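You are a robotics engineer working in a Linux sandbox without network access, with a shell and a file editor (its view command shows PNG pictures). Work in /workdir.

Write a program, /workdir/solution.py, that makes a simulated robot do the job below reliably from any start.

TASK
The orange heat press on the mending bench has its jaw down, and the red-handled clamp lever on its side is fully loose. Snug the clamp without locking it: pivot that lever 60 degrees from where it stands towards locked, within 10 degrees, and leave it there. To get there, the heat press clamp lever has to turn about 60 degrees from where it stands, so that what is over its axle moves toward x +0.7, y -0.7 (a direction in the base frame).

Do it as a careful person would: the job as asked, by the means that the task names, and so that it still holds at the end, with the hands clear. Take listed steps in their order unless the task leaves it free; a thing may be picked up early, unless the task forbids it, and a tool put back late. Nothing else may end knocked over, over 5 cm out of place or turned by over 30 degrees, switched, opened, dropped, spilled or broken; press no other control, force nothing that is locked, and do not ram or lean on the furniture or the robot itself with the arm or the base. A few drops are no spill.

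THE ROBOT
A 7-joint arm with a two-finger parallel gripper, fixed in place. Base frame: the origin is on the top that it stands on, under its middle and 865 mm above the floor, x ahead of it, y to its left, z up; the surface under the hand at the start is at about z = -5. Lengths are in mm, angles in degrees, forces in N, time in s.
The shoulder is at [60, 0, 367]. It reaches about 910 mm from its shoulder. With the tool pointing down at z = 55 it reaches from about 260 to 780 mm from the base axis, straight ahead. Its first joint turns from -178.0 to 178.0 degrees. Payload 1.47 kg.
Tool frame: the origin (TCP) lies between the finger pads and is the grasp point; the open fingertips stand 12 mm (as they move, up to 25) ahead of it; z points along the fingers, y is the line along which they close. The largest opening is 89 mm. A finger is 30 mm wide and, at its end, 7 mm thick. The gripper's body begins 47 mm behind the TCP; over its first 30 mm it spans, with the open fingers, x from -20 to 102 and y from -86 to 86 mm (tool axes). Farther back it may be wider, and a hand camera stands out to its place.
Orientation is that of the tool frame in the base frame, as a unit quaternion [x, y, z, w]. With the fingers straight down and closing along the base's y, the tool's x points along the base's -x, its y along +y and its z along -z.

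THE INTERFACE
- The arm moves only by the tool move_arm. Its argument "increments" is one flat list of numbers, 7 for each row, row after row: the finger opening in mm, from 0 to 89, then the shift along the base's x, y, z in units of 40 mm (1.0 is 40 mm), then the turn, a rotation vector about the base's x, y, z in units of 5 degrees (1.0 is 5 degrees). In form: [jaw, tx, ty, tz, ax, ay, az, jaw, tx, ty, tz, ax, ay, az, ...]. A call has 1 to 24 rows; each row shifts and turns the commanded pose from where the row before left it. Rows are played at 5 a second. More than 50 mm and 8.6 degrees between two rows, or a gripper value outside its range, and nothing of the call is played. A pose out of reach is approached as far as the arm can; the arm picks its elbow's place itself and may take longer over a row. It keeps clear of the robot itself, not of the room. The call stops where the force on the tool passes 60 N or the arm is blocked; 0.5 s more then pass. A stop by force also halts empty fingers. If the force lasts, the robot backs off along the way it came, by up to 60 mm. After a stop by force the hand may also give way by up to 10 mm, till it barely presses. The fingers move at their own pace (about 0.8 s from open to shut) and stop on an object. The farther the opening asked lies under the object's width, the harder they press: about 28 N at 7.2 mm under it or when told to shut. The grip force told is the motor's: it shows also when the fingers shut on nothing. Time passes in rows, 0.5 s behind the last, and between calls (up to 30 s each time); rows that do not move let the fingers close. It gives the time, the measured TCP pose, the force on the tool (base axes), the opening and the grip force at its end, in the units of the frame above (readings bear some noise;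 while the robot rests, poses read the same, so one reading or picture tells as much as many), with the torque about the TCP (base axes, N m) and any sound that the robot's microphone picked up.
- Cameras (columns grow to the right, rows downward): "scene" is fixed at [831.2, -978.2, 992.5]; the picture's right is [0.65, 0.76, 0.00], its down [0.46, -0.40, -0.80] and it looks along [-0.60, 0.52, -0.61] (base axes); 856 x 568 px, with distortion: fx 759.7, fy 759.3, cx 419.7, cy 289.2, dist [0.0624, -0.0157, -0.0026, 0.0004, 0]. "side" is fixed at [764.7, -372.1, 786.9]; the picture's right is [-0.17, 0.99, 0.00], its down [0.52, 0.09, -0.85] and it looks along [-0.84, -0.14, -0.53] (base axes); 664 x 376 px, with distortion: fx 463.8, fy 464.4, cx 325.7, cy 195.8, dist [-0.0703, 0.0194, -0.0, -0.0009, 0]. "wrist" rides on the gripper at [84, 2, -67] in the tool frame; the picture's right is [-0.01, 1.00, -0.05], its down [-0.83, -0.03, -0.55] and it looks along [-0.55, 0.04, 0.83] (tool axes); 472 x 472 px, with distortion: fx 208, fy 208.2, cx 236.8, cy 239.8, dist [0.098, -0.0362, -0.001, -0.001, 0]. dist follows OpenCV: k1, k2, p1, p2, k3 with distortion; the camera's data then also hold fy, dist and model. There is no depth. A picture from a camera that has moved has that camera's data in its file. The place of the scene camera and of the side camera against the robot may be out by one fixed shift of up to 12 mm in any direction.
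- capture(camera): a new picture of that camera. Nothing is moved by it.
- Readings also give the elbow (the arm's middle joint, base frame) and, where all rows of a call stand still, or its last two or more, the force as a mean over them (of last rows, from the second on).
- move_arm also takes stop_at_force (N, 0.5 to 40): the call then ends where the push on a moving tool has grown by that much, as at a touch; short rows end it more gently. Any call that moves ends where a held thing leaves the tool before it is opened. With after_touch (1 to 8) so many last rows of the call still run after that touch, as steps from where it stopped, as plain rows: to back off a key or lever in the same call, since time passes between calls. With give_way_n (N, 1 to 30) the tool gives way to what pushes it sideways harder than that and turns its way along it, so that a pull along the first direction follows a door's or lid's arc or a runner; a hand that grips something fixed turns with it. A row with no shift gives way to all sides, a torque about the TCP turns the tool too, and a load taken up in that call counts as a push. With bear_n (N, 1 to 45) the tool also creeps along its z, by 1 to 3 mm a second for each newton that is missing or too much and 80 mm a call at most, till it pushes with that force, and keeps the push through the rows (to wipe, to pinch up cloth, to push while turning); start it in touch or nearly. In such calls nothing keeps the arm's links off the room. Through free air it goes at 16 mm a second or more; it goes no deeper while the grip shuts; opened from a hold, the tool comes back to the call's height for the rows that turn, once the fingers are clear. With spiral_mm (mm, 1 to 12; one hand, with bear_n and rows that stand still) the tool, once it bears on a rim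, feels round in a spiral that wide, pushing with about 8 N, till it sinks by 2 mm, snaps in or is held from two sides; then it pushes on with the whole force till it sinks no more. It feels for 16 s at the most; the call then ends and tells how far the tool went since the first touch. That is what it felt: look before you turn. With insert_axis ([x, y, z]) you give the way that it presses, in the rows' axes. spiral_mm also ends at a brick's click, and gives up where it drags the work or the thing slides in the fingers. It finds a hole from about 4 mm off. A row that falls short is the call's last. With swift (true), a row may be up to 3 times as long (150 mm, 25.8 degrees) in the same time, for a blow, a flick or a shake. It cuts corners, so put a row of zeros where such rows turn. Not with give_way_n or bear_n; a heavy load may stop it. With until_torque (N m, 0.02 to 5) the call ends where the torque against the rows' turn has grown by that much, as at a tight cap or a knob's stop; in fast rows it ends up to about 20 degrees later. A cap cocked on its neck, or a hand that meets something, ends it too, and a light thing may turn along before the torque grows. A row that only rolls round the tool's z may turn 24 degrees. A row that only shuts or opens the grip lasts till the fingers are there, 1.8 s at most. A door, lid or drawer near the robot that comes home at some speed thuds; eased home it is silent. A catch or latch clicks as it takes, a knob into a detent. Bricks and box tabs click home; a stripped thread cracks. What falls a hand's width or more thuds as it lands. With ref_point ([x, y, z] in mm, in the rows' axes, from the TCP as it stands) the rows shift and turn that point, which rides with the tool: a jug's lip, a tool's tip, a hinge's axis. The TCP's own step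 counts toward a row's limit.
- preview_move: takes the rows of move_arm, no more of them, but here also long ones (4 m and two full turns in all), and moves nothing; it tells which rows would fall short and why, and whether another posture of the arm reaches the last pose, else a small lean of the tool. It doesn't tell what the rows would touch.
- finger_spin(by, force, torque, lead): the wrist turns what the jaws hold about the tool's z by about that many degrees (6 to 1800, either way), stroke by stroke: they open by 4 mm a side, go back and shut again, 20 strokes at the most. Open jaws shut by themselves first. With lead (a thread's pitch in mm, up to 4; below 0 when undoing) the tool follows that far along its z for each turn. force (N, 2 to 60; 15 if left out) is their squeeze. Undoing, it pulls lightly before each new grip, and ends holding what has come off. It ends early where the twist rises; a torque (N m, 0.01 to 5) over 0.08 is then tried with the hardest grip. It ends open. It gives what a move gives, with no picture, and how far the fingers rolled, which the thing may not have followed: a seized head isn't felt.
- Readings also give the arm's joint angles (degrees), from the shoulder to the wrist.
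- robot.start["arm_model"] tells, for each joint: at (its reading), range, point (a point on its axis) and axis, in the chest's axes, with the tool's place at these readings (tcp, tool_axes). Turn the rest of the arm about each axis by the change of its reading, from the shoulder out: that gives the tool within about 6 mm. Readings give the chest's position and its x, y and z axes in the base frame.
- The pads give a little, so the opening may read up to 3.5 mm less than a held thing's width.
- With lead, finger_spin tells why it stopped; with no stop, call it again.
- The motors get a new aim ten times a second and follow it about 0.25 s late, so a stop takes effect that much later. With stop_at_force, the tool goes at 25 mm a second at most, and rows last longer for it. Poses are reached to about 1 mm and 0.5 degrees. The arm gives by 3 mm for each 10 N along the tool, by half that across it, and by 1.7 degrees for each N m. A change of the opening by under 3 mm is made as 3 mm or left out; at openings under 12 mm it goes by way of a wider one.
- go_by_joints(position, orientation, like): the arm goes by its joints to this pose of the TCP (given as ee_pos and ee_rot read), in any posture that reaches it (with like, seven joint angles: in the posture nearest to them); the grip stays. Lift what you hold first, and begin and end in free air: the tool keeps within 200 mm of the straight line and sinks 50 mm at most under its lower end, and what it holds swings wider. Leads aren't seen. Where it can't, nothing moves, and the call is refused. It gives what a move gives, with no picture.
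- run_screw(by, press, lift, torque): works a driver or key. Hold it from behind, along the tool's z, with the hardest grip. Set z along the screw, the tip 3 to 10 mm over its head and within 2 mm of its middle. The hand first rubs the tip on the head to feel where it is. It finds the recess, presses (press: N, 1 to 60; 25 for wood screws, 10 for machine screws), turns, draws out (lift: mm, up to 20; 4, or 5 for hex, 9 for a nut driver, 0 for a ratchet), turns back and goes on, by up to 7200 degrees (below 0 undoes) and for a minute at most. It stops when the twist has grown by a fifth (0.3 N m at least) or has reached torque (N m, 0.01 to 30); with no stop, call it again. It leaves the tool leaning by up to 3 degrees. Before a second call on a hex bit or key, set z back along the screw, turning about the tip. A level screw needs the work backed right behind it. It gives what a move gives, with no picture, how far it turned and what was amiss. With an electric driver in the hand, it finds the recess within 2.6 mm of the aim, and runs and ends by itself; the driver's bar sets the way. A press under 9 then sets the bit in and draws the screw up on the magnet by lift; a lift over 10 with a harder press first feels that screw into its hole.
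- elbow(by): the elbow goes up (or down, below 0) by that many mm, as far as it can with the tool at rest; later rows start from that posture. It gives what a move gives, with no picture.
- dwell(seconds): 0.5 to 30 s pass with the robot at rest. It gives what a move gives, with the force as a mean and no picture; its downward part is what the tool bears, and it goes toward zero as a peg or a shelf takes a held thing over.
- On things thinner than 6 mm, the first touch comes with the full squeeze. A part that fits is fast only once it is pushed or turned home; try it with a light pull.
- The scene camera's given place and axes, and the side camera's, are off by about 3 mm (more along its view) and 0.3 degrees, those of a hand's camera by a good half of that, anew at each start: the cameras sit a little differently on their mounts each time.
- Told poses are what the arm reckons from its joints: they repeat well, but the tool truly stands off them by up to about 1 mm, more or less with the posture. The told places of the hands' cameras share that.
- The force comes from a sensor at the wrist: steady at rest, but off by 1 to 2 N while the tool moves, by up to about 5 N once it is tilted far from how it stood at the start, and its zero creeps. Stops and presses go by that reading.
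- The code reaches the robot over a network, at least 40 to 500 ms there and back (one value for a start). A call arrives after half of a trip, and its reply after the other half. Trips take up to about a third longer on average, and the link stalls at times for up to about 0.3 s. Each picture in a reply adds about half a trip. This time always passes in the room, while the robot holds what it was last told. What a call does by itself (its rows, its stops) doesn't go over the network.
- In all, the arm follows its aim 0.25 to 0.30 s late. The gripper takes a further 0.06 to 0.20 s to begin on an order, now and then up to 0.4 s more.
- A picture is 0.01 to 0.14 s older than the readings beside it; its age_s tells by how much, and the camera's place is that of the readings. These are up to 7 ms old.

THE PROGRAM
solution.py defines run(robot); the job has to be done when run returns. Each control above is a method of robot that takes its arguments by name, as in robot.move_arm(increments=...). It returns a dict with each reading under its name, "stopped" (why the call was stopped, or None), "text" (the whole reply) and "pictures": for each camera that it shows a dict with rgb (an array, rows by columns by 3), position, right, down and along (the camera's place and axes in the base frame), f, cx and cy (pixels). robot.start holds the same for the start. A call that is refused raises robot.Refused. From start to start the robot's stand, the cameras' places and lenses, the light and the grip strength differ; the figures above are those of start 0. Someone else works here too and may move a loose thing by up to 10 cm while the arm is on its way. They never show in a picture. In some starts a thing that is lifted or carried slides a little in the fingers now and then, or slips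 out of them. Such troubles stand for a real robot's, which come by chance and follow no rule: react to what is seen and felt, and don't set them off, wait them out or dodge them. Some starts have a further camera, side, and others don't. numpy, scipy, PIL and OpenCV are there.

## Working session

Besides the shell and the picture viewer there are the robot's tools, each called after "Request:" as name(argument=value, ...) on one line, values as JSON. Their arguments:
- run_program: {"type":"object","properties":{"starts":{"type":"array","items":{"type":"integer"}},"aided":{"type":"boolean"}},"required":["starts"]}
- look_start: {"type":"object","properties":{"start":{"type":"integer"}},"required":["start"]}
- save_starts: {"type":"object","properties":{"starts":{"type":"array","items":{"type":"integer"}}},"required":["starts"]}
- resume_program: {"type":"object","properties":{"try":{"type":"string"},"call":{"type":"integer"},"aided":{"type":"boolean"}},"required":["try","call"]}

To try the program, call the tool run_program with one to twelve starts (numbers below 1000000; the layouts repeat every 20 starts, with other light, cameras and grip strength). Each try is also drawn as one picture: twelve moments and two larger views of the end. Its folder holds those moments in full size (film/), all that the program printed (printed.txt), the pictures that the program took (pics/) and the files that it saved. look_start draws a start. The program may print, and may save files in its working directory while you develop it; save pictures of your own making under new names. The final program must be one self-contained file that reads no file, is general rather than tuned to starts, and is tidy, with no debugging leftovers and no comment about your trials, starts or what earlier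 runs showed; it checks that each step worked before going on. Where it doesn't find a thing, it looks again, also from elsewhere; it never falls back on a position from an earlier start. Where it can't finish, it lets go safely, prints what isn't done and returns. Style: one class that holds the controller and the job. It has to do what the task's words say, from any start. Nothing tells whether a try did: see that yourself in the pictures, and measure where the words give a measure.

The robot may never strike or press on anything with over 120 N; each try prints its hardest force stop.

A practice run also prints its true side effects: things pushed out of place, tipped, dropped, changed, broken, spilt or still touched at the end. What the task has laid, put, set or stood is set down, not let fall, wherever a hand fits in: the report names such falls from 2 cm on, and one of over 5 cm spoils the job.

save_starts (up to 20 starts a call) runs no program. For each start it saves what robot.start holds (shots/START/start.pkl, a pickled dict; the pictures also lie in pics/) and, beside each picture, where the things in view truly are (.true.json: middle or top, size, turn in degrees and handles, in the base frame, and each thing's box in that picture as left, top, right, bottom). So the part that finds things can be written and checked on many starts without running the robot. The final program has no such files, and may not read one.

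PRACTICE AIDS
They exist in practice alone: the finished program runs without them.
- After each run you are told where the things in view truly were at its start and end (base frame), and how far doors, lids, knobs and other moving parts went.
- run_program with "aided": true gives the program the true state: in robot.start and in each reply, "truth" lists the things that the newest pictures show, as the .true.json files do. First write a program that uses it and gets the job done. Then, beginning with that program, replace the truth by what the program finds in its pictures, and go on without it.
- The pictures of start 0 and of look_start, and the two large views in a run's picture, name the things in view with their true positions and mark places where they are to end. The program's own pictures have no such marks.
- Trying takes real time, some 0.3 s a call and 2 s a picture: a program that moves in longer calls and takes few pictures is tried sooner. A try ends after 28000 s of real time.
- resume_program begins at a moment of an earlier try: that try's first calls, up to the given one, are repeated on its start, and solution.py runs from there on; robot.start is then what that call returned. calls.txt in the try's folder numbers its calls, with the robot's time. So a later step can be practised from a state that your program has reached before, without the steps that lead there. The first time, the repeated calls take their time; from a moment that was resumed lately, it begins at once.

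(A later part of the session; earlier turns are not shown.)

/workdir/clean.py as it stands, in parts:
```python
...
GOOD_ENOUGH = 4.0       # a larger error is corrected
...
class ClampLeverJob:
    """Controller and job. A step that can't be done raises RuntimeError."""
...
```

```bash
cd /workdir && cat clean.py && ls runs
```

```text
"""Pivot the heat press's clamp lever 60 degrees from fully loose towards locked.

The lever's red grip is found by fitting a cylinder to its outline in several pictures.
The loose grip leans away from the press, which gives the plane it swings in; its
axis leads to the axle. The hand takes the grip loosely from the front, follows the arc,
lets go and measures by sight how far the lever has turned.

Lever frame: origin on the axle, x level and towards locked, y along the axle towards the
front of the press, z up. Lengths are in mm and angles in degrees.
"""
from contextlib import suppress
from itertools import combinations
from types import SimpleNamespace

import cv2
import numpy as np
from scipy.optimize import least_squares
from scipy.spatial.transform import Rotation

TURN = 60.0             # asked turn
TOLERANCE = 10.0        # allowed error
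GOOD_ENOUGH = 4.0       # a larger error is corrected
ATTEMPTS = 4

GRIP_LENGTH = 70.0      # nominal size of the red grip; the lever scales with what is seen
GRIP_RADIUS = 9.3
GRIP_FROM_AXLE = np.array([5.3, 0.0, 123.0])      # its middle, were it upright
LID_FROM_AXLE = np.array([100.0, -20.0, -15.0])   # a spot on the press's orange lid
PRESS_HEIGHT = 100.0

OPEN = 89.0             # finger opening for looking
STRADDLE = 56.0         # finger opening for coming and going at the grip
PLAY = 4.0              # room left between fingers and grip, so that nothing binds
GRASP_PITCH = 35.0      # keeps the wrist off the wall cabinet and the camera off the lid
STAND_OFF = 65.0
TOUCH_FORCE = 8.0
JAM_FORCE = 52.0
MAX_ROWS = 24
TUCKED = [370.0, 450.0, 0.0, 0.0, 0.0]   # radius, height and tilt for swinging the arm

# Close views: place of the hand from the grip's middle (lever frame), pitch and yaw.
CLOSE_VIEWS = [((25, 130, 90), 58, 0), ((-20, 70, 35), 40, 10), ((85, 70, 50), 50, -30),
               ((30, 90, 30), 35, -10), ((-10, 120, 50), 40, 5), ((70, 110, 70), 50, -20)]

UP = np.array([0.0, 0.0, 1.0])
FINGERS_DOWN = Rotation.from_quat([0, 1, 0, 0])
FINGERS_TO_WALL = Rotation.from_matrix([[0, 1, 0], [0, 0, -1], [-1, 0, 0]])
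CIRCLE = np.array([[np.cos(a), np.sin(a)] for a in np.arange(32) * np.pi / 16])


def unit(v):
    return v / np.maximum(np.linalg.norm(v, axis=-1, keepdims=True), 1e-12)


def wrap(angle):
    return (angle + 180.0) % 360.0 - 180.0


def bearing(v):
    return np.degrees(np.arctan2(v[1], v[0]))


def turn(axes, angles):
    return Rotation.from_euler(axes, angles, degrees=True)


class ClampLeverJob:
    """Controller and job. A step that can't be done raises RuntimeError."""

    def __init__(self, robot):
        self.robot = robot
        self.reading = robot.start
        self.first_joint = np.array([*robot.start["arm_model"]["point"][0][:2], 0.0])
        self.at_grip = False

    # ------------------------------------------------------------------ the job

    def run(self):
        try:
            lever = self.find_lever()
            turned = self.snug(lever)
            self.stand_clear(lever)
        except (RuntimeError, self.robot.Refused) as trouble:
            self.let_go_safely()
            print(f"Not done: the clamp lever is not confirmed at {TURN:.0f} degrees: {trouble}")
            return
        verdict = "Done" if abs(turned - TURN) <= TOLERANCE else "Not done"
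        print(f"{verdict}: the clamp lever has turned {turned:.1f} of {TURN:.0f} degrees.")

    def find_lever(self):
        """Place the lever roughly, then measure it from close by with the hand's camera."""
        for views in self.far_views():
            rough = self.loose_lever(views)
            if rough is None or not self.travel(*self.view_pose(rough, rough.lean, 0)):
                continue
            for close in self.close_views(rough, rough.lean):
                lever = self.loose_lever(close, needed=3, context=views)
                if lever is not None:
                    return lever
        raise RuntimeError("the lever was not found")

    def snug(self, lever):
        """Turn, let go and measure till the lever stands right. Returns how far it turned."""
        lean, goal = lever.lean, lever.lean + TURN
        for _ in range(ATTEMPTS):
            jammed = self.take_grip(lever, lean) and not self.follow_arc(lever, lean, goal)
            self.release()
            if jammed:
                raise RuntimeError("the lever or the arm jammed on the arc")
            lean = self.measure_lean(lever)
            if abs(lean - goal) <= GOOD_ENOUGH:
                break
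        return lean - lever.lean

    def take_grip(self, lever, lean):
        """Shut the fingers on the grip. Returns whether it is felt between them."""
        grasp = self.grasp_pose(lever, lean)
        if not any(self.move([self.stood_off(*grasp)], STRADDLE) for _ in range(2)):
            raise RuntimeError("the hand can't get in front of the grip")
        self.at_grip = True
        if not self.move([grasp], STRADDLE, step=5, stop_at_force=TOUCH_FORCE):
            return False
        return -3.5 < self.set_fingers(lever.width - 6) - lever.width < 6

    def follow_arc(self, lever, start, goal):
        """Lead the grip round the axle, a stretch at a time. Returns whether it went freely."""
        jaw = self.reading["grip_width"] + PLAY
        self.set_fingers(jaw)
        goal += np.sign(goal - start) * np.degrees(PLAY / 2 / np.linalg.norm(lever.arm))
        leans = np.linspace(start, goal, int(abs(goal - start) / 2) + 2)[1:]
        for stretch in np.array_split(leans, (len(leans) + 7) // 8):
            reached = self.move([self.grasp_pose(lever, a) for a in stretch], jaw, slack=16)
            if not reached or np.linalg.norm(self.reading["wrist_force"]) > JAM_FORCE:
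                return False
        return True

    def release(self):
        """Open the fingers and draw them straight back off the grip."""
        if not any(self.set_fingers(STRADDLE) > STRADDLE - 10 for _ in range(2)):
            raise RuntimeError("the fingers did not open")
        if not self.move([self.stood_off(*self.pose())], STRADDLE, step=12):
            raise RuntimeError("the hand did not come off the grip")
        self.at_grip = False

    def measure_lean(self, lever):
        """The grip's present lean, accepted only where its place on the arc agrees."""
        hand = lever.frame.inv().apply(self.pose()[0] - lever.axle)
        for views in self.close_views(lever, bearing(hand[[2, 0]])):
            for grip in self.cylinders(views):
                lean = bearing(lever.frame.inv().apply(grip.axis)[[2, 0]])
                if np.linalg.norm(self.grasp_pose(lever, lean)[0] - grip.centre) < 10:
                    return lean
        raise RuntimeError("the lever was not seen after letting go")

    def stand_clear(self, lever):
        position, rotation = self.view_pose(lever, 0.0, 0)
        self.move([(position + 60 * UP, rotation)], OPEN)

    def let_go_safely(self):
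        try:
            if self.at_grip:
                self.release()
        except (RuntimeError, self.robot.Refused) as trouble:
            print(f"The hand may not be clear: {trouble}")

    # ------------------------------------------------------------------ where the hand goes

    @staticmethod
    def grasp_pose(lever, lean):
        swung = lever.frame * turn("y", lean)
        return lever.axle + swung.apply(lever.arm), swung * turn("x", GRASP_PITCH) * FINGERS_TO_WALL

    @staticmethod
    def stood_off(position, rotation):
        return position - rotation.apply([0, 0, STAND_OFF]), rotation

    def view_pose(self, lever, lean, index):
        offset, pitch, yaw = CLOSE_VIEWS[index]
        return (self.grasp_pose(lever, lean)[0] + lever.frame.apply(offset),
                lever.frame * turn("xz", [pitch, yaw]) * FINGERS_TO_WALL)

    def close_views(self, lever, lean):
        """Visit the close views in turn, yielding all pictures so far after each."""
        views = []
        for index in range(len(CLOSE_VIEWS)):
            self.move([self.view_pose(lever, lean, index)], OPEN)
            views.append(self.look("wrist"))
            yield views

    def far_views(self):
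        """Yield the start's pictures, then more and more from lookouts: first towards
        whatever is orange, then all round the workspace."""
        views = [self.analyse(name, p) for name, p in self.robot.start["pictures"].items()]
        yield views
        spots = self.orange_spots(views)[:3]
        spots += [self.first_joint + turn("z", a).apply([600, 0, PRESS_HEIGHT])
                  for a in (0, 50, -50, -90, 90)]
        visited = []
        for spot in spots:
            if any(np.linalg.norm(spot - other) < 200 for other in visited):
                continue
            visited.append(spot)
            for aside in (35, 15, 55):
                azimuth = np.clip(bearing(spot - self.first_joint) + aside, -110, 110)
                if self.travel(*self.lookout_pose(azimuth, spot)):
                    views = [view for view in views if view.camera == "wrist"][-3:]
                    views += [self.look(camera) for camera in self.robot.start["pictures"]]
                    yield views

    def lookout_pose(self, azimuth, spot):
        """The tucked hand, tipped about its flange so that its camera faces the spot."""
        flange = self.first_joint + turn("z", azimuth).apply([TUCKED[0], 0, TUCKED[1] + 150])
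        rotation = turn("yz", [-25, bearing(spot - flange)]) * FINGERS_DOWN
        return flange + rotation.apply(150 * UP), rotation

    # ------------------------------------------------------------------ moving

    def pose(self):
        return np.array(self.reading["ee_pos"], float), Rotation.from_quat(self.reading["ee_rot"])

    def set_fingers(self, jaw):
        """Open or shut the fingers with the arm at rest. Returns the opening reached."""
        self.reading = self.robot.move_arm(increments=[float(jaw), 0, 0, 0, 0, 0, 0] * 3)
        return self.reading["grip_width"]

    def move(self, poses, jaw, step=25.0, slack=6.0, **options):
        """Go through the poses in straight lines. Returns whether the last was reached."""
        path = []
        for start, end in zip([self.pose(), *poses], poses):
            shift, twist = self.difference(start, end)
            count = int(max(np.linalg.norm(shift) / step, np.linalg.norm(twist) / 7)) + 1
            path += [(start[0] + u * shift, Rotation.from_rotvec(u * twist, degrees=True) * start[1])
                     for u in np.arange(1, count + 1) / count]
        now, later = path[:MAX_ROWS], path[MAX_ROWS:]
        rows = []
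        for start, end in zip([self.pose(), *now], now):
            shift, twist = self.difference(start, end)
            rows += np.r_[jaw, shift / 40, twist / 5].tolist()
        self.reading = self.robot.move_arm(increments=rows, **options)
        if self.reading["stopped"]:
            print(f"A move was stopped: {self.reading['stopped']}")
            return False
        if max(map(np.linalg.norm, self.difference(self.pose(), now[-1]))) > slack:
            return False
        return not later or self.move(later, jaw, step, slack, **options)

    @staticmethod
    def difference(start, end):
        return end[0] - start[0], (end[1] * start[1].inv()).as_rotvec(degrees=True)

    def travel(self, position, rotation):
        """A long move: tuck the hand in, swing round with the elbow high, turn the hand
        and reach out. Returns whether the pose was reached."""
        here, there = self.to_polar(*self.pose()), self.to_polar(position, rotation)
        last_joint = self.reading["joint angles"][6]
        here[1] = last_joint + wrap(here[1] - last_joint)
        azimuths = np.linspace(here[0], there[0], int(abs(there[0] - here[0]) / 30) + 2)
        stops = [np.r_[azimuth, np.clip(here[1], -120, 120), TUCKED] for azimuth in azimuths]
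        for stop in [*stops, np.r_[there[:2], TUCKED]]:
            if not self.move(self.polar_path(here, stop), OPEN):
                return False
            self.raise_elbow()
            here = stop
        return self.move(self.polar_path(here, there), OPEN, slack=25)

    def raise_elbow(self):
        with suppress(self.robot.Refused):
            self.reading = self.robot.elbow(by=200)

    def to_polar(self, position, rotation):
        """A pose as azimuth, roll, radius, height and tilt (a rotation vector). The roll is
        what the last joint reads with the fingers down, so a path that is straight in these
        terms keeps that joint within its range."""
        out = position - self.first_joint
        heading = bearing(rotation.apply([0, 1, 0])) - 90
        tilt = (turn("z", -heading) * rotation * FINGERS_DOWN.inv()).as_rotvec(degrees=True)
        roll = wrap(bearing(out) - heading + 180)
        return np.r_[bearing(out), roll, np.hypot(*out[:2]), out[2], tilt]

    def from_polar(self, azimuth, roll, radius, height, *tilt):
        tilted = Rotation.from_rotvec(tilt, degrees=True) * FINGERS_DOWN
        return (self.first_joint + turn("z", azimuth).apply([radius, 0, height]),
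                turn("z", azimuth - roll + 180) * tilted)

    def polar_path(self, start, end):
        count = int(np.linalg.norm((end - start) / [3, 6.5, 24, 24, 5, 5, 5])) + 1
        return [self.from_polar(*p) for p in np.linspace(start, end, count + 1)[1:]]

    # ------------------------------------------------------------------ pictures

    def look(self, camera):
        self.reading = self.robot.dwell(seconds=0.5)  # a picture lags the pose told with it
        return self.analyse(camera, self.robot.capture(camera=camera)["pictures"][camera])

    def analyse(self, camera, picture):
        view = SimpleNamespace(
            camera=camera,
            rgb=cv2.GaussianBlur(np.asarray(picture["rgb"], np.float32), (0, 0), 0.7),
            eye=np.array(picture["position"], float),
            axes=np.array([picture["right"], picture["down"], picture["along"]], float),
            matrix=np.array([[picture["f"], 0, picture["cx"]],
                             [0, picture.get("fy", picture["f"]), picture["cy"]], [0, 0, 1.0]]),
            dist=np.array(picture.get("dist", np.zeros(5)), float))
        view.blobs = [self.blob(view, outline) for outline in self.red_outlines(view.rgb)]
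        return view

    @staticmethod
    def rays(view, pixels):
        pixels = np.array(pixels, float).reshape(-1, 1, 2)
        flat = cv2.undistortPoints(pixels, view.matrix, view.dist)[:, 0]
        return unit(np.c_[flat, np.ones(len(flat))] @ view.axes)

    @staticmethod
    def colours_at(view, points):
        """The colours at those of the points that lie in the picture."""
        local = (points - view.eye) @ view.axes.T
        pixels = cv2.projectPoints(local, np.zeros(3), np.zeros(3), view.matrix, view.dist)[0][:, 0]
        inside = ((np.hypot(local[:, 0], local[:, 1]) < 1.5 * local[:, 2])
                  & (pixels >= 0).all(1) & (pixels < view.rgb.shape[1::-1]).all(1))
        columns, rows = pixels[inside].astype(int).T
        return view.rgb[rows, columns]

    @staticmethod
    def is_orange(rgb):
        red, green, blue = np.moveaxis(rgb, -1, 0)
        return (red > 1.5 * green + 10) & (blue < 0.85 * green)

    def orange_spots(self, views):
        """Where large orange patches within reach lie, the largest and strongest first."""
        found = []
        for view in views:
            mask = cv2.morphologyEx(self.is_orange(view.rgb).astype(np.uint8), cv2.MORPH_OPEN,
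                                    np.ones((5, 5), np.uint8))
            count, labels, _, middles = cv2.connectedComponentsWithStats(mask)
            strength = np.clip(view.rgb[..., 0] / (view.rgb[..., 1] + 7) - 1.5, 0, 0.4)
            weights = np.bincount(labels.ravel(), strength.ravel())
            for label in range(1, count):
                ray = self.rays(view, middles[label])[0]
                distance = (PRESS_HEIGHT - view.eye[2]) / min(ray[2], -1e-3)
                spot = view.eye + distance * ray
                if 250 < np.hypot(*spot[:2]) < 1000:
                    found.append((weights[label] * (distance / view.matrix[0, 0]) ** 2, spot))
        return [spot for _, spot in sorted(found, key=lambda f: -f[0])]

    def red_outlines(self, rgb):
        """Outlines of convex red patches. Trying many thresholds copes with colour casts
        and with an orange background; of like outlines the sharpest is kept."""
        excess = rgb @ np.float32([1, -2, 1])
        redness = excess / (rgb.sum(2) + 15) * (rgb[..., 2] < 0.8 * rgb[..., 0])
        edge = np.hypot(*np.gradient(excess))
        last_pixel = np.array(edge.shape[::-1]) - 1
        found = []
        for level in np.arange(0.12, 0.6, 0.03):
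            mask = (redness > level).astype(np.uint8)
            for contour in cv2.findContours(mask, cv2.RETR_EXTERNAL, cv2.CHAIN_APPROX_NONE)[0]:
                area, points = cv2.contourArea(contour), contour[:, 0]
                if (40 < area < 6000 and area > 0.8 * cv2.contourArea(cv2.convexHull(contour))
                        and points.min() > 0 and (points < last_pixel).all()):
                    sharpness = np.percentile(edge[points[:, 1], points[:, 0]], [20, 50]).sum()
                    found.append((sharpness, area, points))
        kept = []
        for _, area, points in sorted(found, key=lambda f: -f[0]):
            if not any(0.6 < area / other_area < 1.67
                       and np.linalg.norm(points.mean(0) - other.mean(0)) < 0.15 * area ** 0.5
                       for other_area, other in kept):
                kept.append((area, points))
        return [self.sharpen(points, excess) for _, points in kept]

    @staticmethod
    def sharpen(points, image):
        """64 points round the outline, each moved to the image's steepest fall beside it."""
        normals = unit(np.roll(points, -3, 0) - np.roll(points, 3, 0)) @ [[0, 1], [-1, 0]]
        normals *= np.sign(((points - points.mean(0)) * normals).sum())
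        steps = np.arange(-2.5, 3.1, 0.5)
        grid = (points[:, None] + steps[:, None] * normals[:, None]).astype(np.float32)
        profiles = cv2.remap(image, grid[..., 0], grid[..., 1], cv2.INTER_LINEAR)
        falls = np.maximum(-np.diff(profiles), 1e-3) ** 3
        fine = points + normals * (falls @ (steps[1:] - 0.25) / falls.sum(1))[:, None]
        return fine[np.linspace(0, len(fine), 64, endpoint=False).astype(int)]

    def blob(self, view, pixels):
        """An outline, laid on the plane square to its middle ray at unit distance."""
        rays = self.rays(view, pixels)
        ray = unit(rays.mean(0))
        flat = rays / (rays @ ray)[:, None] - ray
        axes = np.linalg.svd(flat, full_matrices=False)[2][:2]
        return SimpleNamespace(eye=view.eye, ray=ray, axes=axes, outline=flat @ axes.T,
                               fixed=view.camera != "wrist")

    # ------------------------------------------------------------------ finding the lever

    def loose_lever(self, views, needed=2, context=()):
        """The lever whose grip is seen in enough views and leans away from the orange lid."""
        for grip in self.cylinders(views):
            lean = -np.degrees(np.arccos(grip.axis[2]))
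            if grip.seen < needed or not -40 < lean < -6:
                continue
            frame = turn("z", bearing(-grip.axis))
            arm = GRIP_FROM_AXLE * grip.length / GRIP_LENGTH
            axle = grip.centre - (frame * turn("y", lean)).apply(arm)
            lid = axle + frame.apply(LID_FROM_AXLE + 60 * np.c_[CIRCLE, np.zeros(len(CIRCLE))])
            if any(self.is_orange(self.colours_at(view, lid)).sum() > len(lid) / 3
                   for view in [*views, *context]):
                return SimpleNamespace(axle=axle, frame=frame, arm=arm, lean=lean,
                                       width=2 * grip.radius)
        return None

    def cylinders(self, views):
        """Red cylinders of the grip's size on which the views agree, the best first."""
        found, used = [], []
        for first, second in combinations(views, 2):
            for pair in ((a, b) for a in first.blobs for b in second.blobs):
                if any(set(map(id, pair)) <= ids for ids in used) or not self.may_match(*pair):
                    continue
                grip = self.fit_cylinder(pair)
                if grip is None:
                    continue
                more = [self.best_blob(v, grip) for v in views if v is not first and v is not second]
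                blobs = [*pair, *(blob for blob in more if blob is not None)]
                used.append(set(map(id, blobs)))
                found.append(self.fit_cylinder(blobs) or grip)
        return sorted(found, key=lambda grip: grip.error - grip.seen)

    def may_match(self, a, b):
        """Whether two blobs could be one thing, as wide as the grip and within reach."""
        if abs(a.ray @ b.ray) > np.cos(np.radians(10)):
            return False
        centre = self.meeting_point([a, b])
        return (50 < centre[2] < 500 and np.hypot(*centre[:2]) < 950
                and all(self.on_ray(blob, centre)
                        and 13 < np.ptp(blob.outline[:, 1]) * ((centre - blob.eye) @ blob.ray) < 28
                        for blob in (a, b)))

    @staticmethod
    def on_ray(blob, point):
        return np.linalg.norm(np.cross(point - blob.eye, blob.ray)) < (22 if blob.fixed else 10)

    @staticmethod
    def meeting_point(blobs):
        across = [(np.eye(3) - np.outer(b.ray, b.ray)) * (0.2 if b.fixed else 1) for b in blobs]
        return np.linalg.solve(sum(across), sum(q @ b.eye for q, b in zip(across, blobs)))

    @staticmethod
    def aimed_eye(blob, point):
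        """The blob's camera, shifted so that its ray passes through the point."""
        return point - blob.ray * np.linalg.norm(point - blob.eye)

    def best_blob(self, view, grip):
        """The view's blob that has the grip's place and shape, if there is one."""
        errors = [(np.abs(self.misfit(blob, self.aimed_eye(blob, grip.centre), grip)).mean(), blob)
                  for blob in view.blobs if self.on_ray(blob, grip.centre)]
        error, blob = min(errors, key=lambda e: e[0], default=(np.inf, None))
        return blob if error < 1.2 else None

    def fit_cylinder(self, blobs):
        """The cylinder with these outlines, or None if it fits badly or has another size.
        A fixed camera's place is uncertain, so its eye is shifted to meet the other rays."""
        centre = self.meeting_point(blobs)
        eyes = [self.aimed_eye(b, centre) if b.fixed else b.eye for b in blobs]

        def cylinder(x):
            return SimpleNamespace(centre=x[:3], axis=unit(np.r_[x[3:5], 1]),
                                   length=x[5], radius=x[6])

        def residuals(x):
            outlines = [self.misfit(b, eye, cylinder(x)) for b, eye in zip(blobs, eyes)]
            return np.concatenate([*outlines, 0.3 * (x[5:] - [GRIP_LENGTH, GRIP_RADIUS])])

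        fit = least_squares(residuals, np.r_[centre, 0, 0, GRIP_LENGTH, GRIP_RADIUS],
                            loss="soft_l1", x_scale=[1, 1, 1, 0.02, 0.02, 1, 1], max_nfev=30)
        grip = cylinder(fit.x)
        grip.error, grip.seen = np.sqrt(np.mean(fit.fun ** 2)), len(blobs)
        sound = (grip.error < 1.2 and abs(grip.length / GRIP_LENGTH - 1) < 0.15
                 and abs(grip.radius / GRIP_RADIUS - 1) < 0.25)
        return grip if sound else None

    @staticmethod
    def misfit(blob, eye, grip):
        """How far each point of the blob's outline lies outside the cylinder's silhouette."""
        side = unit(np.cross(grip.axis, blob.ray))
        rim = grip.centre - eye + grip.radius * CIRCLE @ [side, np.cross(grip.axis, side)]
        rims = np.r_[rim + grip.axis * grip.length / 2, rim - grip.axis * grip.length / 2]
        flat = rims @ blob.axes.T / (rims @ blob.ray)[:, None]
        hull = flat[cv2.convexHull(flat.astype(np.float32), returnPoints=False)[:, 0]]
        normals = unit(np.roll(hull, -1, 0) - hull) @ [[0, -1], [1, 0]]
        outside = (blob.outline @ normals.T - (hull * normals).sum(1)).max(1)
        return outside * np.linalg.norm(grip.centre - eye)


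def run(robot):
    ClampLeverJob(robot).run()
002_start0
002_start9
004_start18
004_start9
005_start1
005_start18
005_start20
005_start9
006_start18
006_start8
007_start18
007_start9
008_start22
008_start26
008_start29
008_start4
008_start8
```

```bash
cd /workdir && cat tail.py && for s in 8 29; do echo == $s; cat runs/008_start$s/printed.txt; cut -c1-200 runs/008_start$s/trace.txt; done; ls runs/008_start8
```

```text
class Logged:
    def __init__(s, robot, drop=()):
        s.r = robot; s.Refused = robot.Refused; s.start = dict(robot.start)
        s.start["pictures"] = {k: v for k, v in robot.start["pictures"].items() if k not in drop}
        s.f = open("trace.txt", "w"); s.note("start", s.start)
    def note(s, name, r):
        if "ee_pos" in r and name != "dwell":
            extra = [l for l in r["text"].split("\n") if l.split(":")[0] not in ("time", "ee_pos", "ee_rot", "wrist_force", "ft_torque", "grip_width", "finger_force", "joint angles", "elbow", "chest position", "chest axes") and "joints allow" not in l]
            print(name[:4], r["time"], np.round(r["ee_pos"]).astype(int), "q", np.round(r["joint angles"]).astype(int), "F %.1f T %.2f" % (np.linalg.norm(r["wrist_force"]), np.linalg.norm(r["ft_torque"])), r["grip_width"], *extra, file=s.f, flush=True)
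    def __getattr__(s, name):
        def call(**kw):
            try:
                r = getattr(s.r, name)(**kw)
            except s.Refused as e:
                print(name, "REFUSED", e, file=s.f, flush=True); raise
            s.note(name, r); return r
        return call


def run(robot):
    ClampLeverJob(Logged(robot, DROP)).run()
== 8
Done: the clamp lever has turned 59.5 of 60 degrees.
star 0.0 [316 -53 452] q [-77 -59  34 129  29 103 129] F 0.0 T 0.00 88.8
move 3.0 [422 -74 451] q [-74 -34  45 116  23  89  97] F 0.2 T 0.03 88.8
elbo 4.7 [422 -75 450] q [-42 -23  24 117   9  84 111] F 0.2 T 0.03 88.8 out of reach, approached as far as the arm can: row 1
move 7.2 [428  44 450] q [-33 -25  31 117  13  85 107] F 0.2 T 0.04 88.8
elbo 8.8 [428  43 450] q [-18 -23  20 118   8  84 112] F 0.2 T 0.03 88.8 out of reach, approached as far as the arm can: row 1
move 11.2 [395 156 450] q [-10 -24  28 117  11  85 110] F 0.3 T 0.02 88.8
elbo 12.9 [395 156 450] q [ 12 -21  10 117   4  84 117] F 0.1 T 0.02 88.8 out of reach, approached as far as the arm can: row 1
move 18.7 [395 156 450] q [ 37 -21  -9 117  -3  84 -31] F 0.2 T 0.02 88.8
move 22.3 [396 156 450] q [  52  -23  -21  117   -8   84 -110] F 0.3 T 0.02 88.8
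elbo 23.7 [396 156 450] q [  51  -23  -21  117   -8   84 -110] F 0.1 T 0.02 88.8 out of reach, approached as far as the arm can: row 1
move 26.7 [476 194 326] q [ 48  -7 -10 130 -40  55 -82] F 1.5 T 0.15 88.8
move 27.9 [476 194 326] q [ 48  -7 -10 131 -40  55 -82] F 1.4 T 0.15 88.8
move 32.1 [497 121 271] q [ 40  -8 -12 146 -82  41 -58] F 1.9 T 0.19 88.8
move 36.9 [561 205 285] q [ 43  23  -7 100 -38  73 -60] F 2.1 T 0.27 88.8
move 41.6 [512 117 273] q [ 41  -6 -12 146 -93  45 -24] F 2.0 T 0.19 56.0
move 45.5 [561  93 237] q [  36    6  -15  139 -104   38  -17] F 2.3 T 0.21 56.0
move 47.7 [562  96 238] q [  36    6  -15  138 -104   38  -17] F 5.5 T 0.24 19.6 mean force: [2.16, 1.93, 1.98]
move 50.1 [562  96 238] q [  36    6  -15  138 -104   38  -17] F 2.1 T 0.21 23.1 mean force: [-0.8, -0.17, 1.97]
move 52.9 [580 116 242] q [ 38  12 -12 130 -83  45 -44] F 3.3 T 0.29 23.1
move 55.5 [604 146 240] q [ 40  23  -9 115 -69  56 -66] F 2.6 T 0.36 23.1
move 58.1 [623 169 227] q [ 41  34  -7 100 -62  68 -82] F 3.0 T 0.35 23.1
move 60.6 [639 187 210] q [ 42  46  -6  85 -59  79 -96] F 3.4 T 0.38 23.1
move 63.0 [639 187 210] q [ 42  46  -6  85 -59  79 -96] F 2.3 T 0.35 56.0 mean force: [0.49, -0.8, 2.17]
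move 65.2 [612 240 238] q [ 47  46  -4  80 -57  86 -97] F 2.0 T 0.31 56.0
move 67.7 [556 291 297] q [ 38  18   3 104 -39  59 -79] F 1.3 T 0.14 88.8
move 71.7 [573 218 241] q [ 39  16  -4 122 -74  45 -58] F 1.8 T 0.19 88.8
move 76.7 [504 228 394] q [ 39  -2   1 114 -35  66 -86] F 1.2 T 0.11 88.8
== 29
Done: the clamp lever has turned 58.1 of 60 degrees.
star 0.0 [ 190 -324  446] q [-72 -25   3 122   1  84 111] F 0.0 T 0.00 88.8
move 1.1 [ 199 -343  450] q [-72 -21   3 118   1  83 111] F 0.4 T 0.05 88.8
elbo 2.2 [ 198 -343  449] q [-72 -21   3 118   1  83 111] F 0.5 T 0.06 88.8 out of reach, approached as far as the arm can: row 1
move 4.2 [ 290 -290  450] q [-64 -21  10 117   3  84 109] F 0.5 T 0.06 88.8
elbo 5.2 [ 290 -290  450] q [-64 -21  10 118   3  84 109] F 0.4 T 0.06 88.8 out of reach, approached as far as the arm can: row 1
move 10.8 [ 290 -291  451] q [-39 -21 -10 117  -4  83 -38] F 0.5 T 0.07 88.8
move 14.7 [ 290 -289  449] q [ -24  -23  -22  118   -9   84 -128] F 0.6 T 0.06 88.8
elbo 15.8 [ 290 -289  449] q [ -24  -23  -22  118   -9   84 -128] F 0.6 T 0.07 88.8 out of reach, approached as far as the arm can: row 1
move 18.4 [ 268 -262  329] q [ -33  -42   -4  159  -39   51 -100] F 0.6 T 0.06 88.8
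move 19.4 [ 267 -261  329] q [ -33  -42   -4  159  -39   52 -100] F 0.4 T 0.04 88.8
move 23.1 [ 218 -318  274] q [ -38  -41  -25  171 -100   30  -75] F 0.9 T 0.12 88.8
move 26.9 [ 323 -325  289] q [-23  -6  -9 136 -48  62 -60] F 1.2 T 0.18 88.8
move 30.9 [ 217 -329  277] q [ -40  -39  -26  171 -120   30  -35] F 1.2 T 0.18 56.0
move 34.2 [ 226 -384  242] q [ -29  -18  -36  160 -137   31  -14] F 1.0 T 0.11 56.0
move 36.2 [ 230 -384  244] q [ -29  -18  -36  160 -138   31  -13] F 5.8 T 0.20 19.6 mean force: [3.21, 0.39, 1.95]
move 38.2 [ 230 -384  244] q [ -29  -18  -36  160 -138   32  -13] F 1.1 T 0.05 23.2 mean force: [-0.41, 0.84, 0.77]
move 40.6 [ 255 -386  246] q [ -28  -12  -26  155 -110   37  -40] F 2.3 T 0.14 23.2
move 43.1 [ 292 -388  244] q [-23  -3 -20 147 -92  46 -58] F 2.1 T 0.17 23.2
move 45.5 [ 323 -390  231] q [-19   9 -16 137 -80  56 -72] F 2.1 T 0.22 23.2
move 47.7 [ 346 -394  214] q [-17  20 -14 128 -73  64 -83] F 2.0 T 0.30 23.2
move 49.5 [ 346 -394  215] q [-17  20 -14 128 -73  64 -83] F 1.8 T 0.27 56.0 mean force: [-0.76, -0.11, 1.57]
move 51.5 [ 374 -343  243] q [-12  17 -10 127 -67  72 -86] F 1.4 T 0.22 56.0
move 53.8 [ 385 -266  302] q [-14 -15 -12 142 -45  50 -82] F 0.9 T 0.11 88.8
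move 57.1 [ 334 -322  246] q [-26 -12 -14 154 -95  35 -53] F 1.0 T 0.15 88.8
move 61.1 [ 304 -259  398] q [-16 -39 -12 145 -41  66 -96] F 0.9 T 0.11 88.8
calls.txt
film
film.png
pics
printed.txt
solution.py
trace.txt
```

```bash
cd /workdir && (cat clean.py tail.py; cat <<'EOF'
DROP=()
_orig = ClampLeverJob.follow_arc
_n = [0]
def _short(self, lever, start, goal):
    _n[0] += 1
    off = {1: -25, 2: 13}.get(_n[0], 0)
    print("arc", _n[0], round(start,1), round(goal+off,1))
    return _orig(self, lever, start, goal + off)
ClampLeverJob.follow_arc = _short
EOF
) > solution.py
```

```text
(no output)
```

Request:
run_program(starts=[43])

```text
start 43: the program ran to its end; ended at 79 s after 42 calls; force stops 0; side effects: none; picture: runs/009_start43/film.png
truly, at the start (base frame, mm): heat press clamp lever middle [579.0, -4.0, 212.0], turned to 100.0 degrees (shut 0.0, open 100.0); iron-on patch middle [453.0, 151.0, 0.0], turned 150.0 degrees; iron-on patch middle [511.0, 156.0, 0.0], turned -180.0 degrees
truly, at the end (base frame, mm): heat press clamp lever middle [665.0, 68.0, 138.0], turned to 3.4 degrees (shut 0.0, open 100.0); heat press lid middle [731.0, 70.0, 91.0], turned to -0.4 degrees (shut 0.0, open 62.0); heat press switch middle [716.0, 235.0, 29.0], turned to -10.0 degrees (shut -10.0, open 10.0); heat press dial middle [584.0, 128.0, 30.0], turned to 0.0 degrees (shut 0.0, open 200.0); denim offcut middle [585.0, 238.0, 0.0], its own corners [[594.0, 338.0, 0.0], [490.0, 249.0, 1.0], [575.0, 142.0, 0.0], [680.0, 231.0, 1.0]], 100% lying open; heat press middle [725.0, 53.0, 67.0], turned -140.0 degrees; iron-on patch middle [511.0, 156.0, 0.0], turned -180.0 degrees; blue button drawer middle [811.0, -30.0, 366.0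], slid to 0.0 (shut 0.0, open 110.0); iron-on patch middle [453.0, 151.0, 0.0], turned 150.0 degrees; red button drawer middle [930.0, 70.0, 366.0], slid to 0.0 (shut 0.0, open 110.0); pink button drawer middle [811.0, -30.0, 451.0], slid to 0.0 (shut 0.0, open 110.0); green button drawer middle [693.0, -130.0, 366.0], slid to 0.0 (shut 0.0, open 110.0); yellow button drawer middle [930.0, 70.0, 451.0], slid to 0.0 (shut 0.0, open 110.0); coat button middle [726.0, -148.0, 351.0], turned -111.0 degrees; presser foot lever middle [490.0, -143.0, 162.0], slid to 0.2 (shut 0.0, open 15.0); purple button drawer middle [693.0, -130.0, 451.0], slid to 0.0 (shut 0.0, open 110.0)
truly, parts that move: heat press clamp lever turns from 0 (shut) to 100 (open) degrees: 100 at the start, 3.4 to 100 on the way, 3.4 at the end; thread tension dial turns from 0 (shut) to 180 (open) degrees: 90 at the start, 90 to 90 on the way, 90 at the end; purple button drawer slides from 0 (shut) to 110 (open) mm: 0 at the start, 0 to 0 on the way, 0 at the end; green button drawer slides from 0 (shut) to 110 (open) mm: 0 at the start, 0 to 0 on the way, 0 at the end; brass button drawer slides from 0 (shut) to 110 (open) mm: 0 at the start, 0 to 0 on the way, 0 at the end; presser foot lever slides from 0 (shut) to 15 (open) mm: 0.2 at the start, 0.2 to 0.2 on the way, 0.2 at the end; tiny button drawer slides from 0 (shut) to 110 (open) mm: 0 at the start, 0 to 0 on the way, 0 at the end; needle bar slides from 0 (shut) to 14 (open) mm: -0 at the start, -0 to -0 on the way, -0 at the end
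arc 1 -20.0 15.0
arc 2 15.3 53.0
Not done: the clamp lever is not confirmed at 60 degrees: the hand did not come off the grip
```

```bash
cd /workdir && cut -c1-260 runs/009_start43/trace.txt; cat runs/009_start43/calls.txt | cut -c1-200; ls runs/009_start43/film runs/009_start43/pics
```

```text
star 0.0 [378 259 414] q [  42  -14   -2  117    0   77 -140] F 0.0 T 0.00 88.7
move 1.9 [346 234 450] q [  39  -21    0  118    0   83 -120] F 0.3 T 0.04 88.7
elbo 3.2 [347 234 450] q [  39  -21    0  118    0   83 -120] F 0.1 T 0.01 88.7 out of reach, approached as far as the arm can: row 1
move 6.0 [421  82 450] q [  27  -21  -11  117   -4   84 -116] F 0.2 T 0.02 88.7
elbo 7.3 [421  82 450] q [  27  -21  -11  117   -4   84 -116] F 0.2 T 0.03 88.7 out of reach, approached as far as the arm can: row 1
move 8.5 [420  82 450] q [  26  -21  -11  118   -4   83 -113] F 0.1 T 0.00 88.7
elbo 9.7 [420  82 450] q [  26  -22  -11  118   -4   83 -113] F 0.1 T 0.02 88.7 out of reach, approached as far as the arm can: row 1
move 12.4 [508 103 332] q [ 24  -7   1 129 -38  56 -83] F 0.9 T 0.05 88.7
move 13.7 [508 102 333] q [ 24  -7   1 130 -38  56 -83] F 1.0 T 0.06 88.7
move 17.5 [512  27 276] q [ 17  -9   0 146 -79  41 -60] F 1.7 T 0.08 88.7
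move 21.7 [592  96 292] q [ 22  23   4  98 -41  77 -57] F 1.0 T 0.12 88.7
move 26.1 [527  23 276] q [ 17  -6  -1 146 -94  42 -26] F 2.0 T 0.05 56.0
move 29.7 [572  -8 242] q [  14    5   -4  139 -105   38  -18] F 1.9 T 0.04 56.0
move 31.9 [571  -8 241] q [  14    5   -4  139 -104   38  -19] F 4.2 T 0.39 19.6 mean force: [-2.11, 0.49, 1.31]
move 33.6 [571  -8 241] q [  14    5   -4  139 -104   38  -18] F 2.0 T 0.06 23.2 mean force: [-1.59, 0.71, 1.18]
move 35.7 [590   7 248] q [ 16  10  -2 132 -89  44 -40] F 2.6 T 0.04 23.6
move 37.9 [610  24 246] q [ 18  16   0 123 -78  52 -56] F 1.9 T 0.08 23.2
move 40.0 [630  41 242] q [ 20  25   2 112 -71  62 -70] F 2.1 T 0.11 23.2
move 42.2 [630  41 241] q [ 20  25   2 112 -71  62 -70] F 1.9 T 0.09 56.4 mean force: [-1.41, 0.86, 0.81]
move 44.4 [603  88 277] q [ 24  20   5 112 -66  69 -72] F 1.7 T 0.07 56.4
move 46.4 [569 159 330] q [ 20   7   9 113 -39  59 -81] F 1.1 T 0.06 88.7
move 50.4 [572  84 275] q [ 17   4   5 132 -75  45 -61] F 1.8 T 0.04 88.7
move 54.0 [602  87 276] q [ 22  20   7 113 -66  69 -71] F 2.0 T 0.12 56.0
move 57.6 [630  39 242] q [ 18  24   3 112 -71  62 -70] F 1.8 T 0.09 56.0
move 59.8 [629  40 242] q [ 18  24   3 112 -71  62 -70] F 1.9 T 0.25 19.6 mean force: [-1.21, 0.79, 1.35]
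move 61.6 [629  40 242] q [ 18  24   3 112 -71  62 -70] F 1.8 T 0.11 23.2 mean force: [-1.24, 0.95, 1.02]
move 64.0 [648  57 230] q [ 21  35   4  99 -68  73 -83] F 2.0 T 0.16 23.2
move 66.4 [666  72 211] q [ 24  47   4  84 -66  84 -96] F 2.3 T 0.21 23.2
move 68.6 [680  84 189] q [  27   59    2   69  -66   92 -107] F 7.7 T 0.15 24.9
move 71.6 [679  83 176] q [  27   62    2   67  -66   92 -108] F 24.3 T 0.49 59.7 mean force: [10.48, 0.58, -17.99]
move 74.6 [668 143 212] q [  32   62    3   60  -63   99 -110] F 1.9 T 0.23 56.0
move 77.1 [668 143 213] q [  32   62    3   60  -63   99 -110] F 1.7 T 0.22 56.0 mean force: [-1.58, 0.6, 0.73]
move 79.2 [657 202 235] q [  38   70    3   43  -62  108 -116] F 1.8 T 0.21 56.0
1 1.9 s move_arm
2 3.2 s elbow
3 6.0 s move_arm
4 7.3 s elbow
5 8.5 s move_arm
6 9.7 s elbow
7 12.4 s move_arm
8 13.7 s move_arm
9 15.1 s dwell
10 15.5 s capture
11 17.5 s move_arm
12 18.9 s dwell
13 19.3 s capture
14 21.7 s move_arm
15 23.1 s dwell
16 23.5 s capture
17 26.1 s move_arm
18 29.7 s move_arm
19 31.9 s move_arm
20 33.6 s move_arm
21 35.7 s move_arm
22 37.9 s move_arm
23 40.0 s move_arm
24 42.2 s move_arm
25 44.4 s move_arm
26 46.4 s move_arm
27 48.0 s dwell
28 48.4 s capture
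29 50.4 s move_arm
30 51.8 s dwell
31 52.2 s capture
32 54.0 s move_arm
33 57.6 s move_arm
34 59.8 s move_arm
35 61.6 s move_arm
36 64.0 s move_arm
37 66.4 s move_arm
38 68.6 s move_arm
39 71.6 s move_arm
40 74.6 s move_arm
41 77.1 s move_arm
42 79.2 s move_arm
runs/009_start43/film:
00_0s.png
01_6s.png
02_17s.png
03_23s.png
04_30s.png
05_36s.png
06_48s.png
07_54s.png
08_60s.png
09_66s.png
10_77s.png
11_79s.png

runs/009_start43/pics:
000_scene.json
000_scene.png
000_side.json
000_side.png
000_wrist.json
000_wrist.png
012_wrist.json
012_wrist.png
016_wrist.json
016_wrist.png
020_wrist.json
020_wrist.png
036_wrist.json
036_wrist.png
039_wrist.json
039_wrist.png
```

View /workdir/runs/009_start43/film.png

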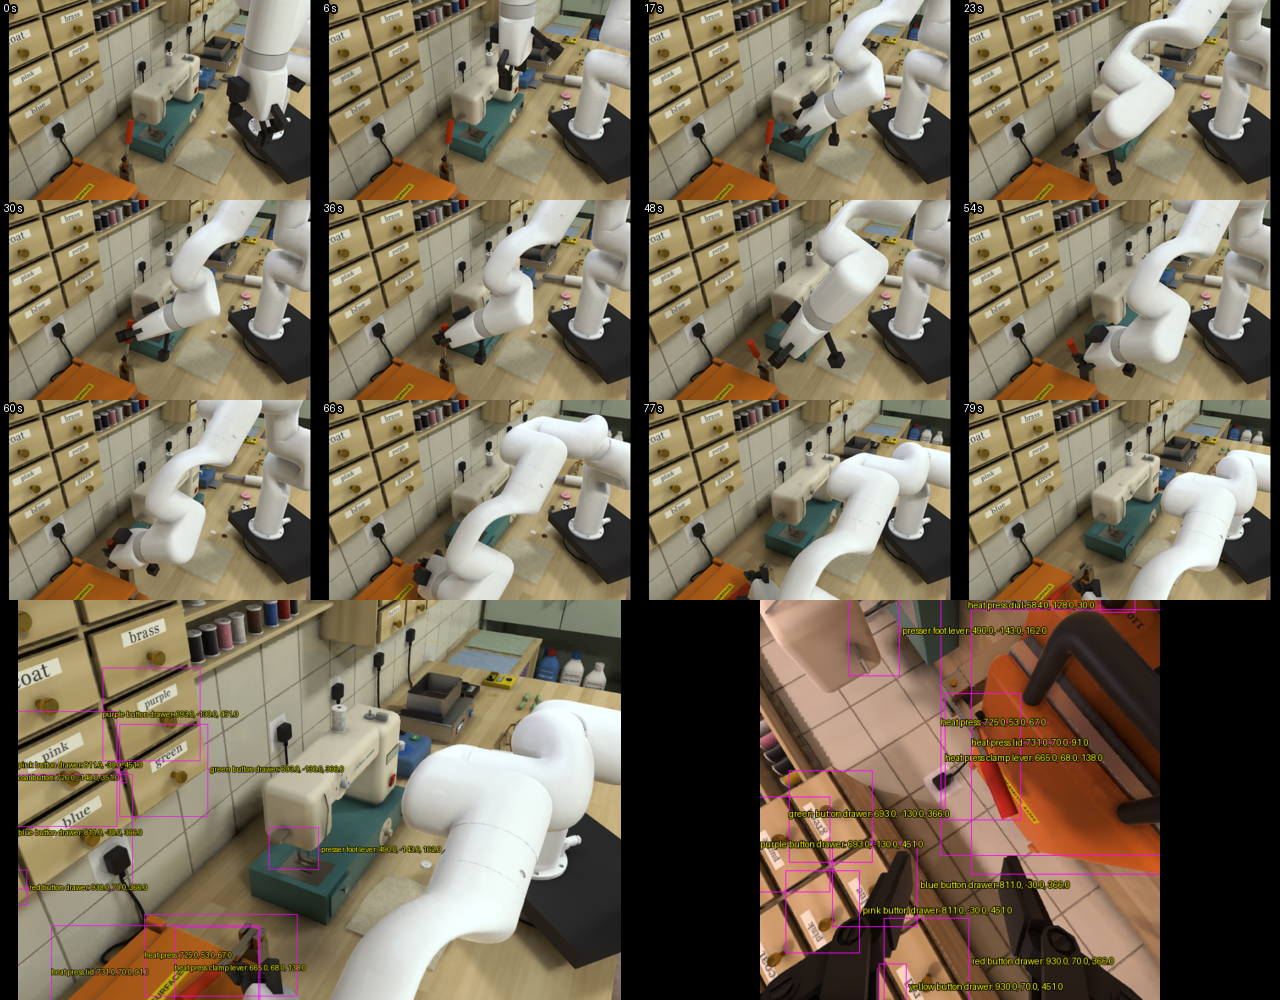

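```bash
cd /workdir && python - <<'EOF'
s=open('clean.py').read()
s=s.replace('''            if abs(lean - goal) <= GOOD_ENOUGH:
                break
''','''            if abs(lean - goal) <= GOOD_ENOUGH:
                break
            if lean - lever.lean > LOCKED:
                raise RuntimeError("the lever has snapped over to locked")
''')
s=s.replace('''ATTEMPTS = 4
''','''LOCKED = 80.0           # turned this far, the lever is over centre and is not forced back
ATTEMPTS = 4
''')
s=s.replace('''STRADDLE, step=12):''','''STRADDLE, step=12, slack=20):''')
open('clean.py','w').write(s)
EOF
(cat clean.py tail.py; cat <<'EOF'
DROP=()
_orig = ClampLeverJob.follow_arc
_n = [0]
def _short(self, lever, start, goal):
    _n[0] += 1
    off = {1: 7}.get(_n[0], 0)
    print("arc", _n[0], round(start,1), round(goal+off,1))
    return _orig(self, lever, start, goal + off)
ClampLeverJob.follow_arc = _short
EOF
) > solution.py; grep -n "LOCKED\|slack=20" clean.py
```

```text
23:LOCKED = 80.0           # turned this far, the lever is over centre and is not forced back
114:            if lean - lever.lean > LOCKED:
144:        if not self.move([self.stood_off(*self.pose())], STRADDLE, step=12, slack=20):
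```

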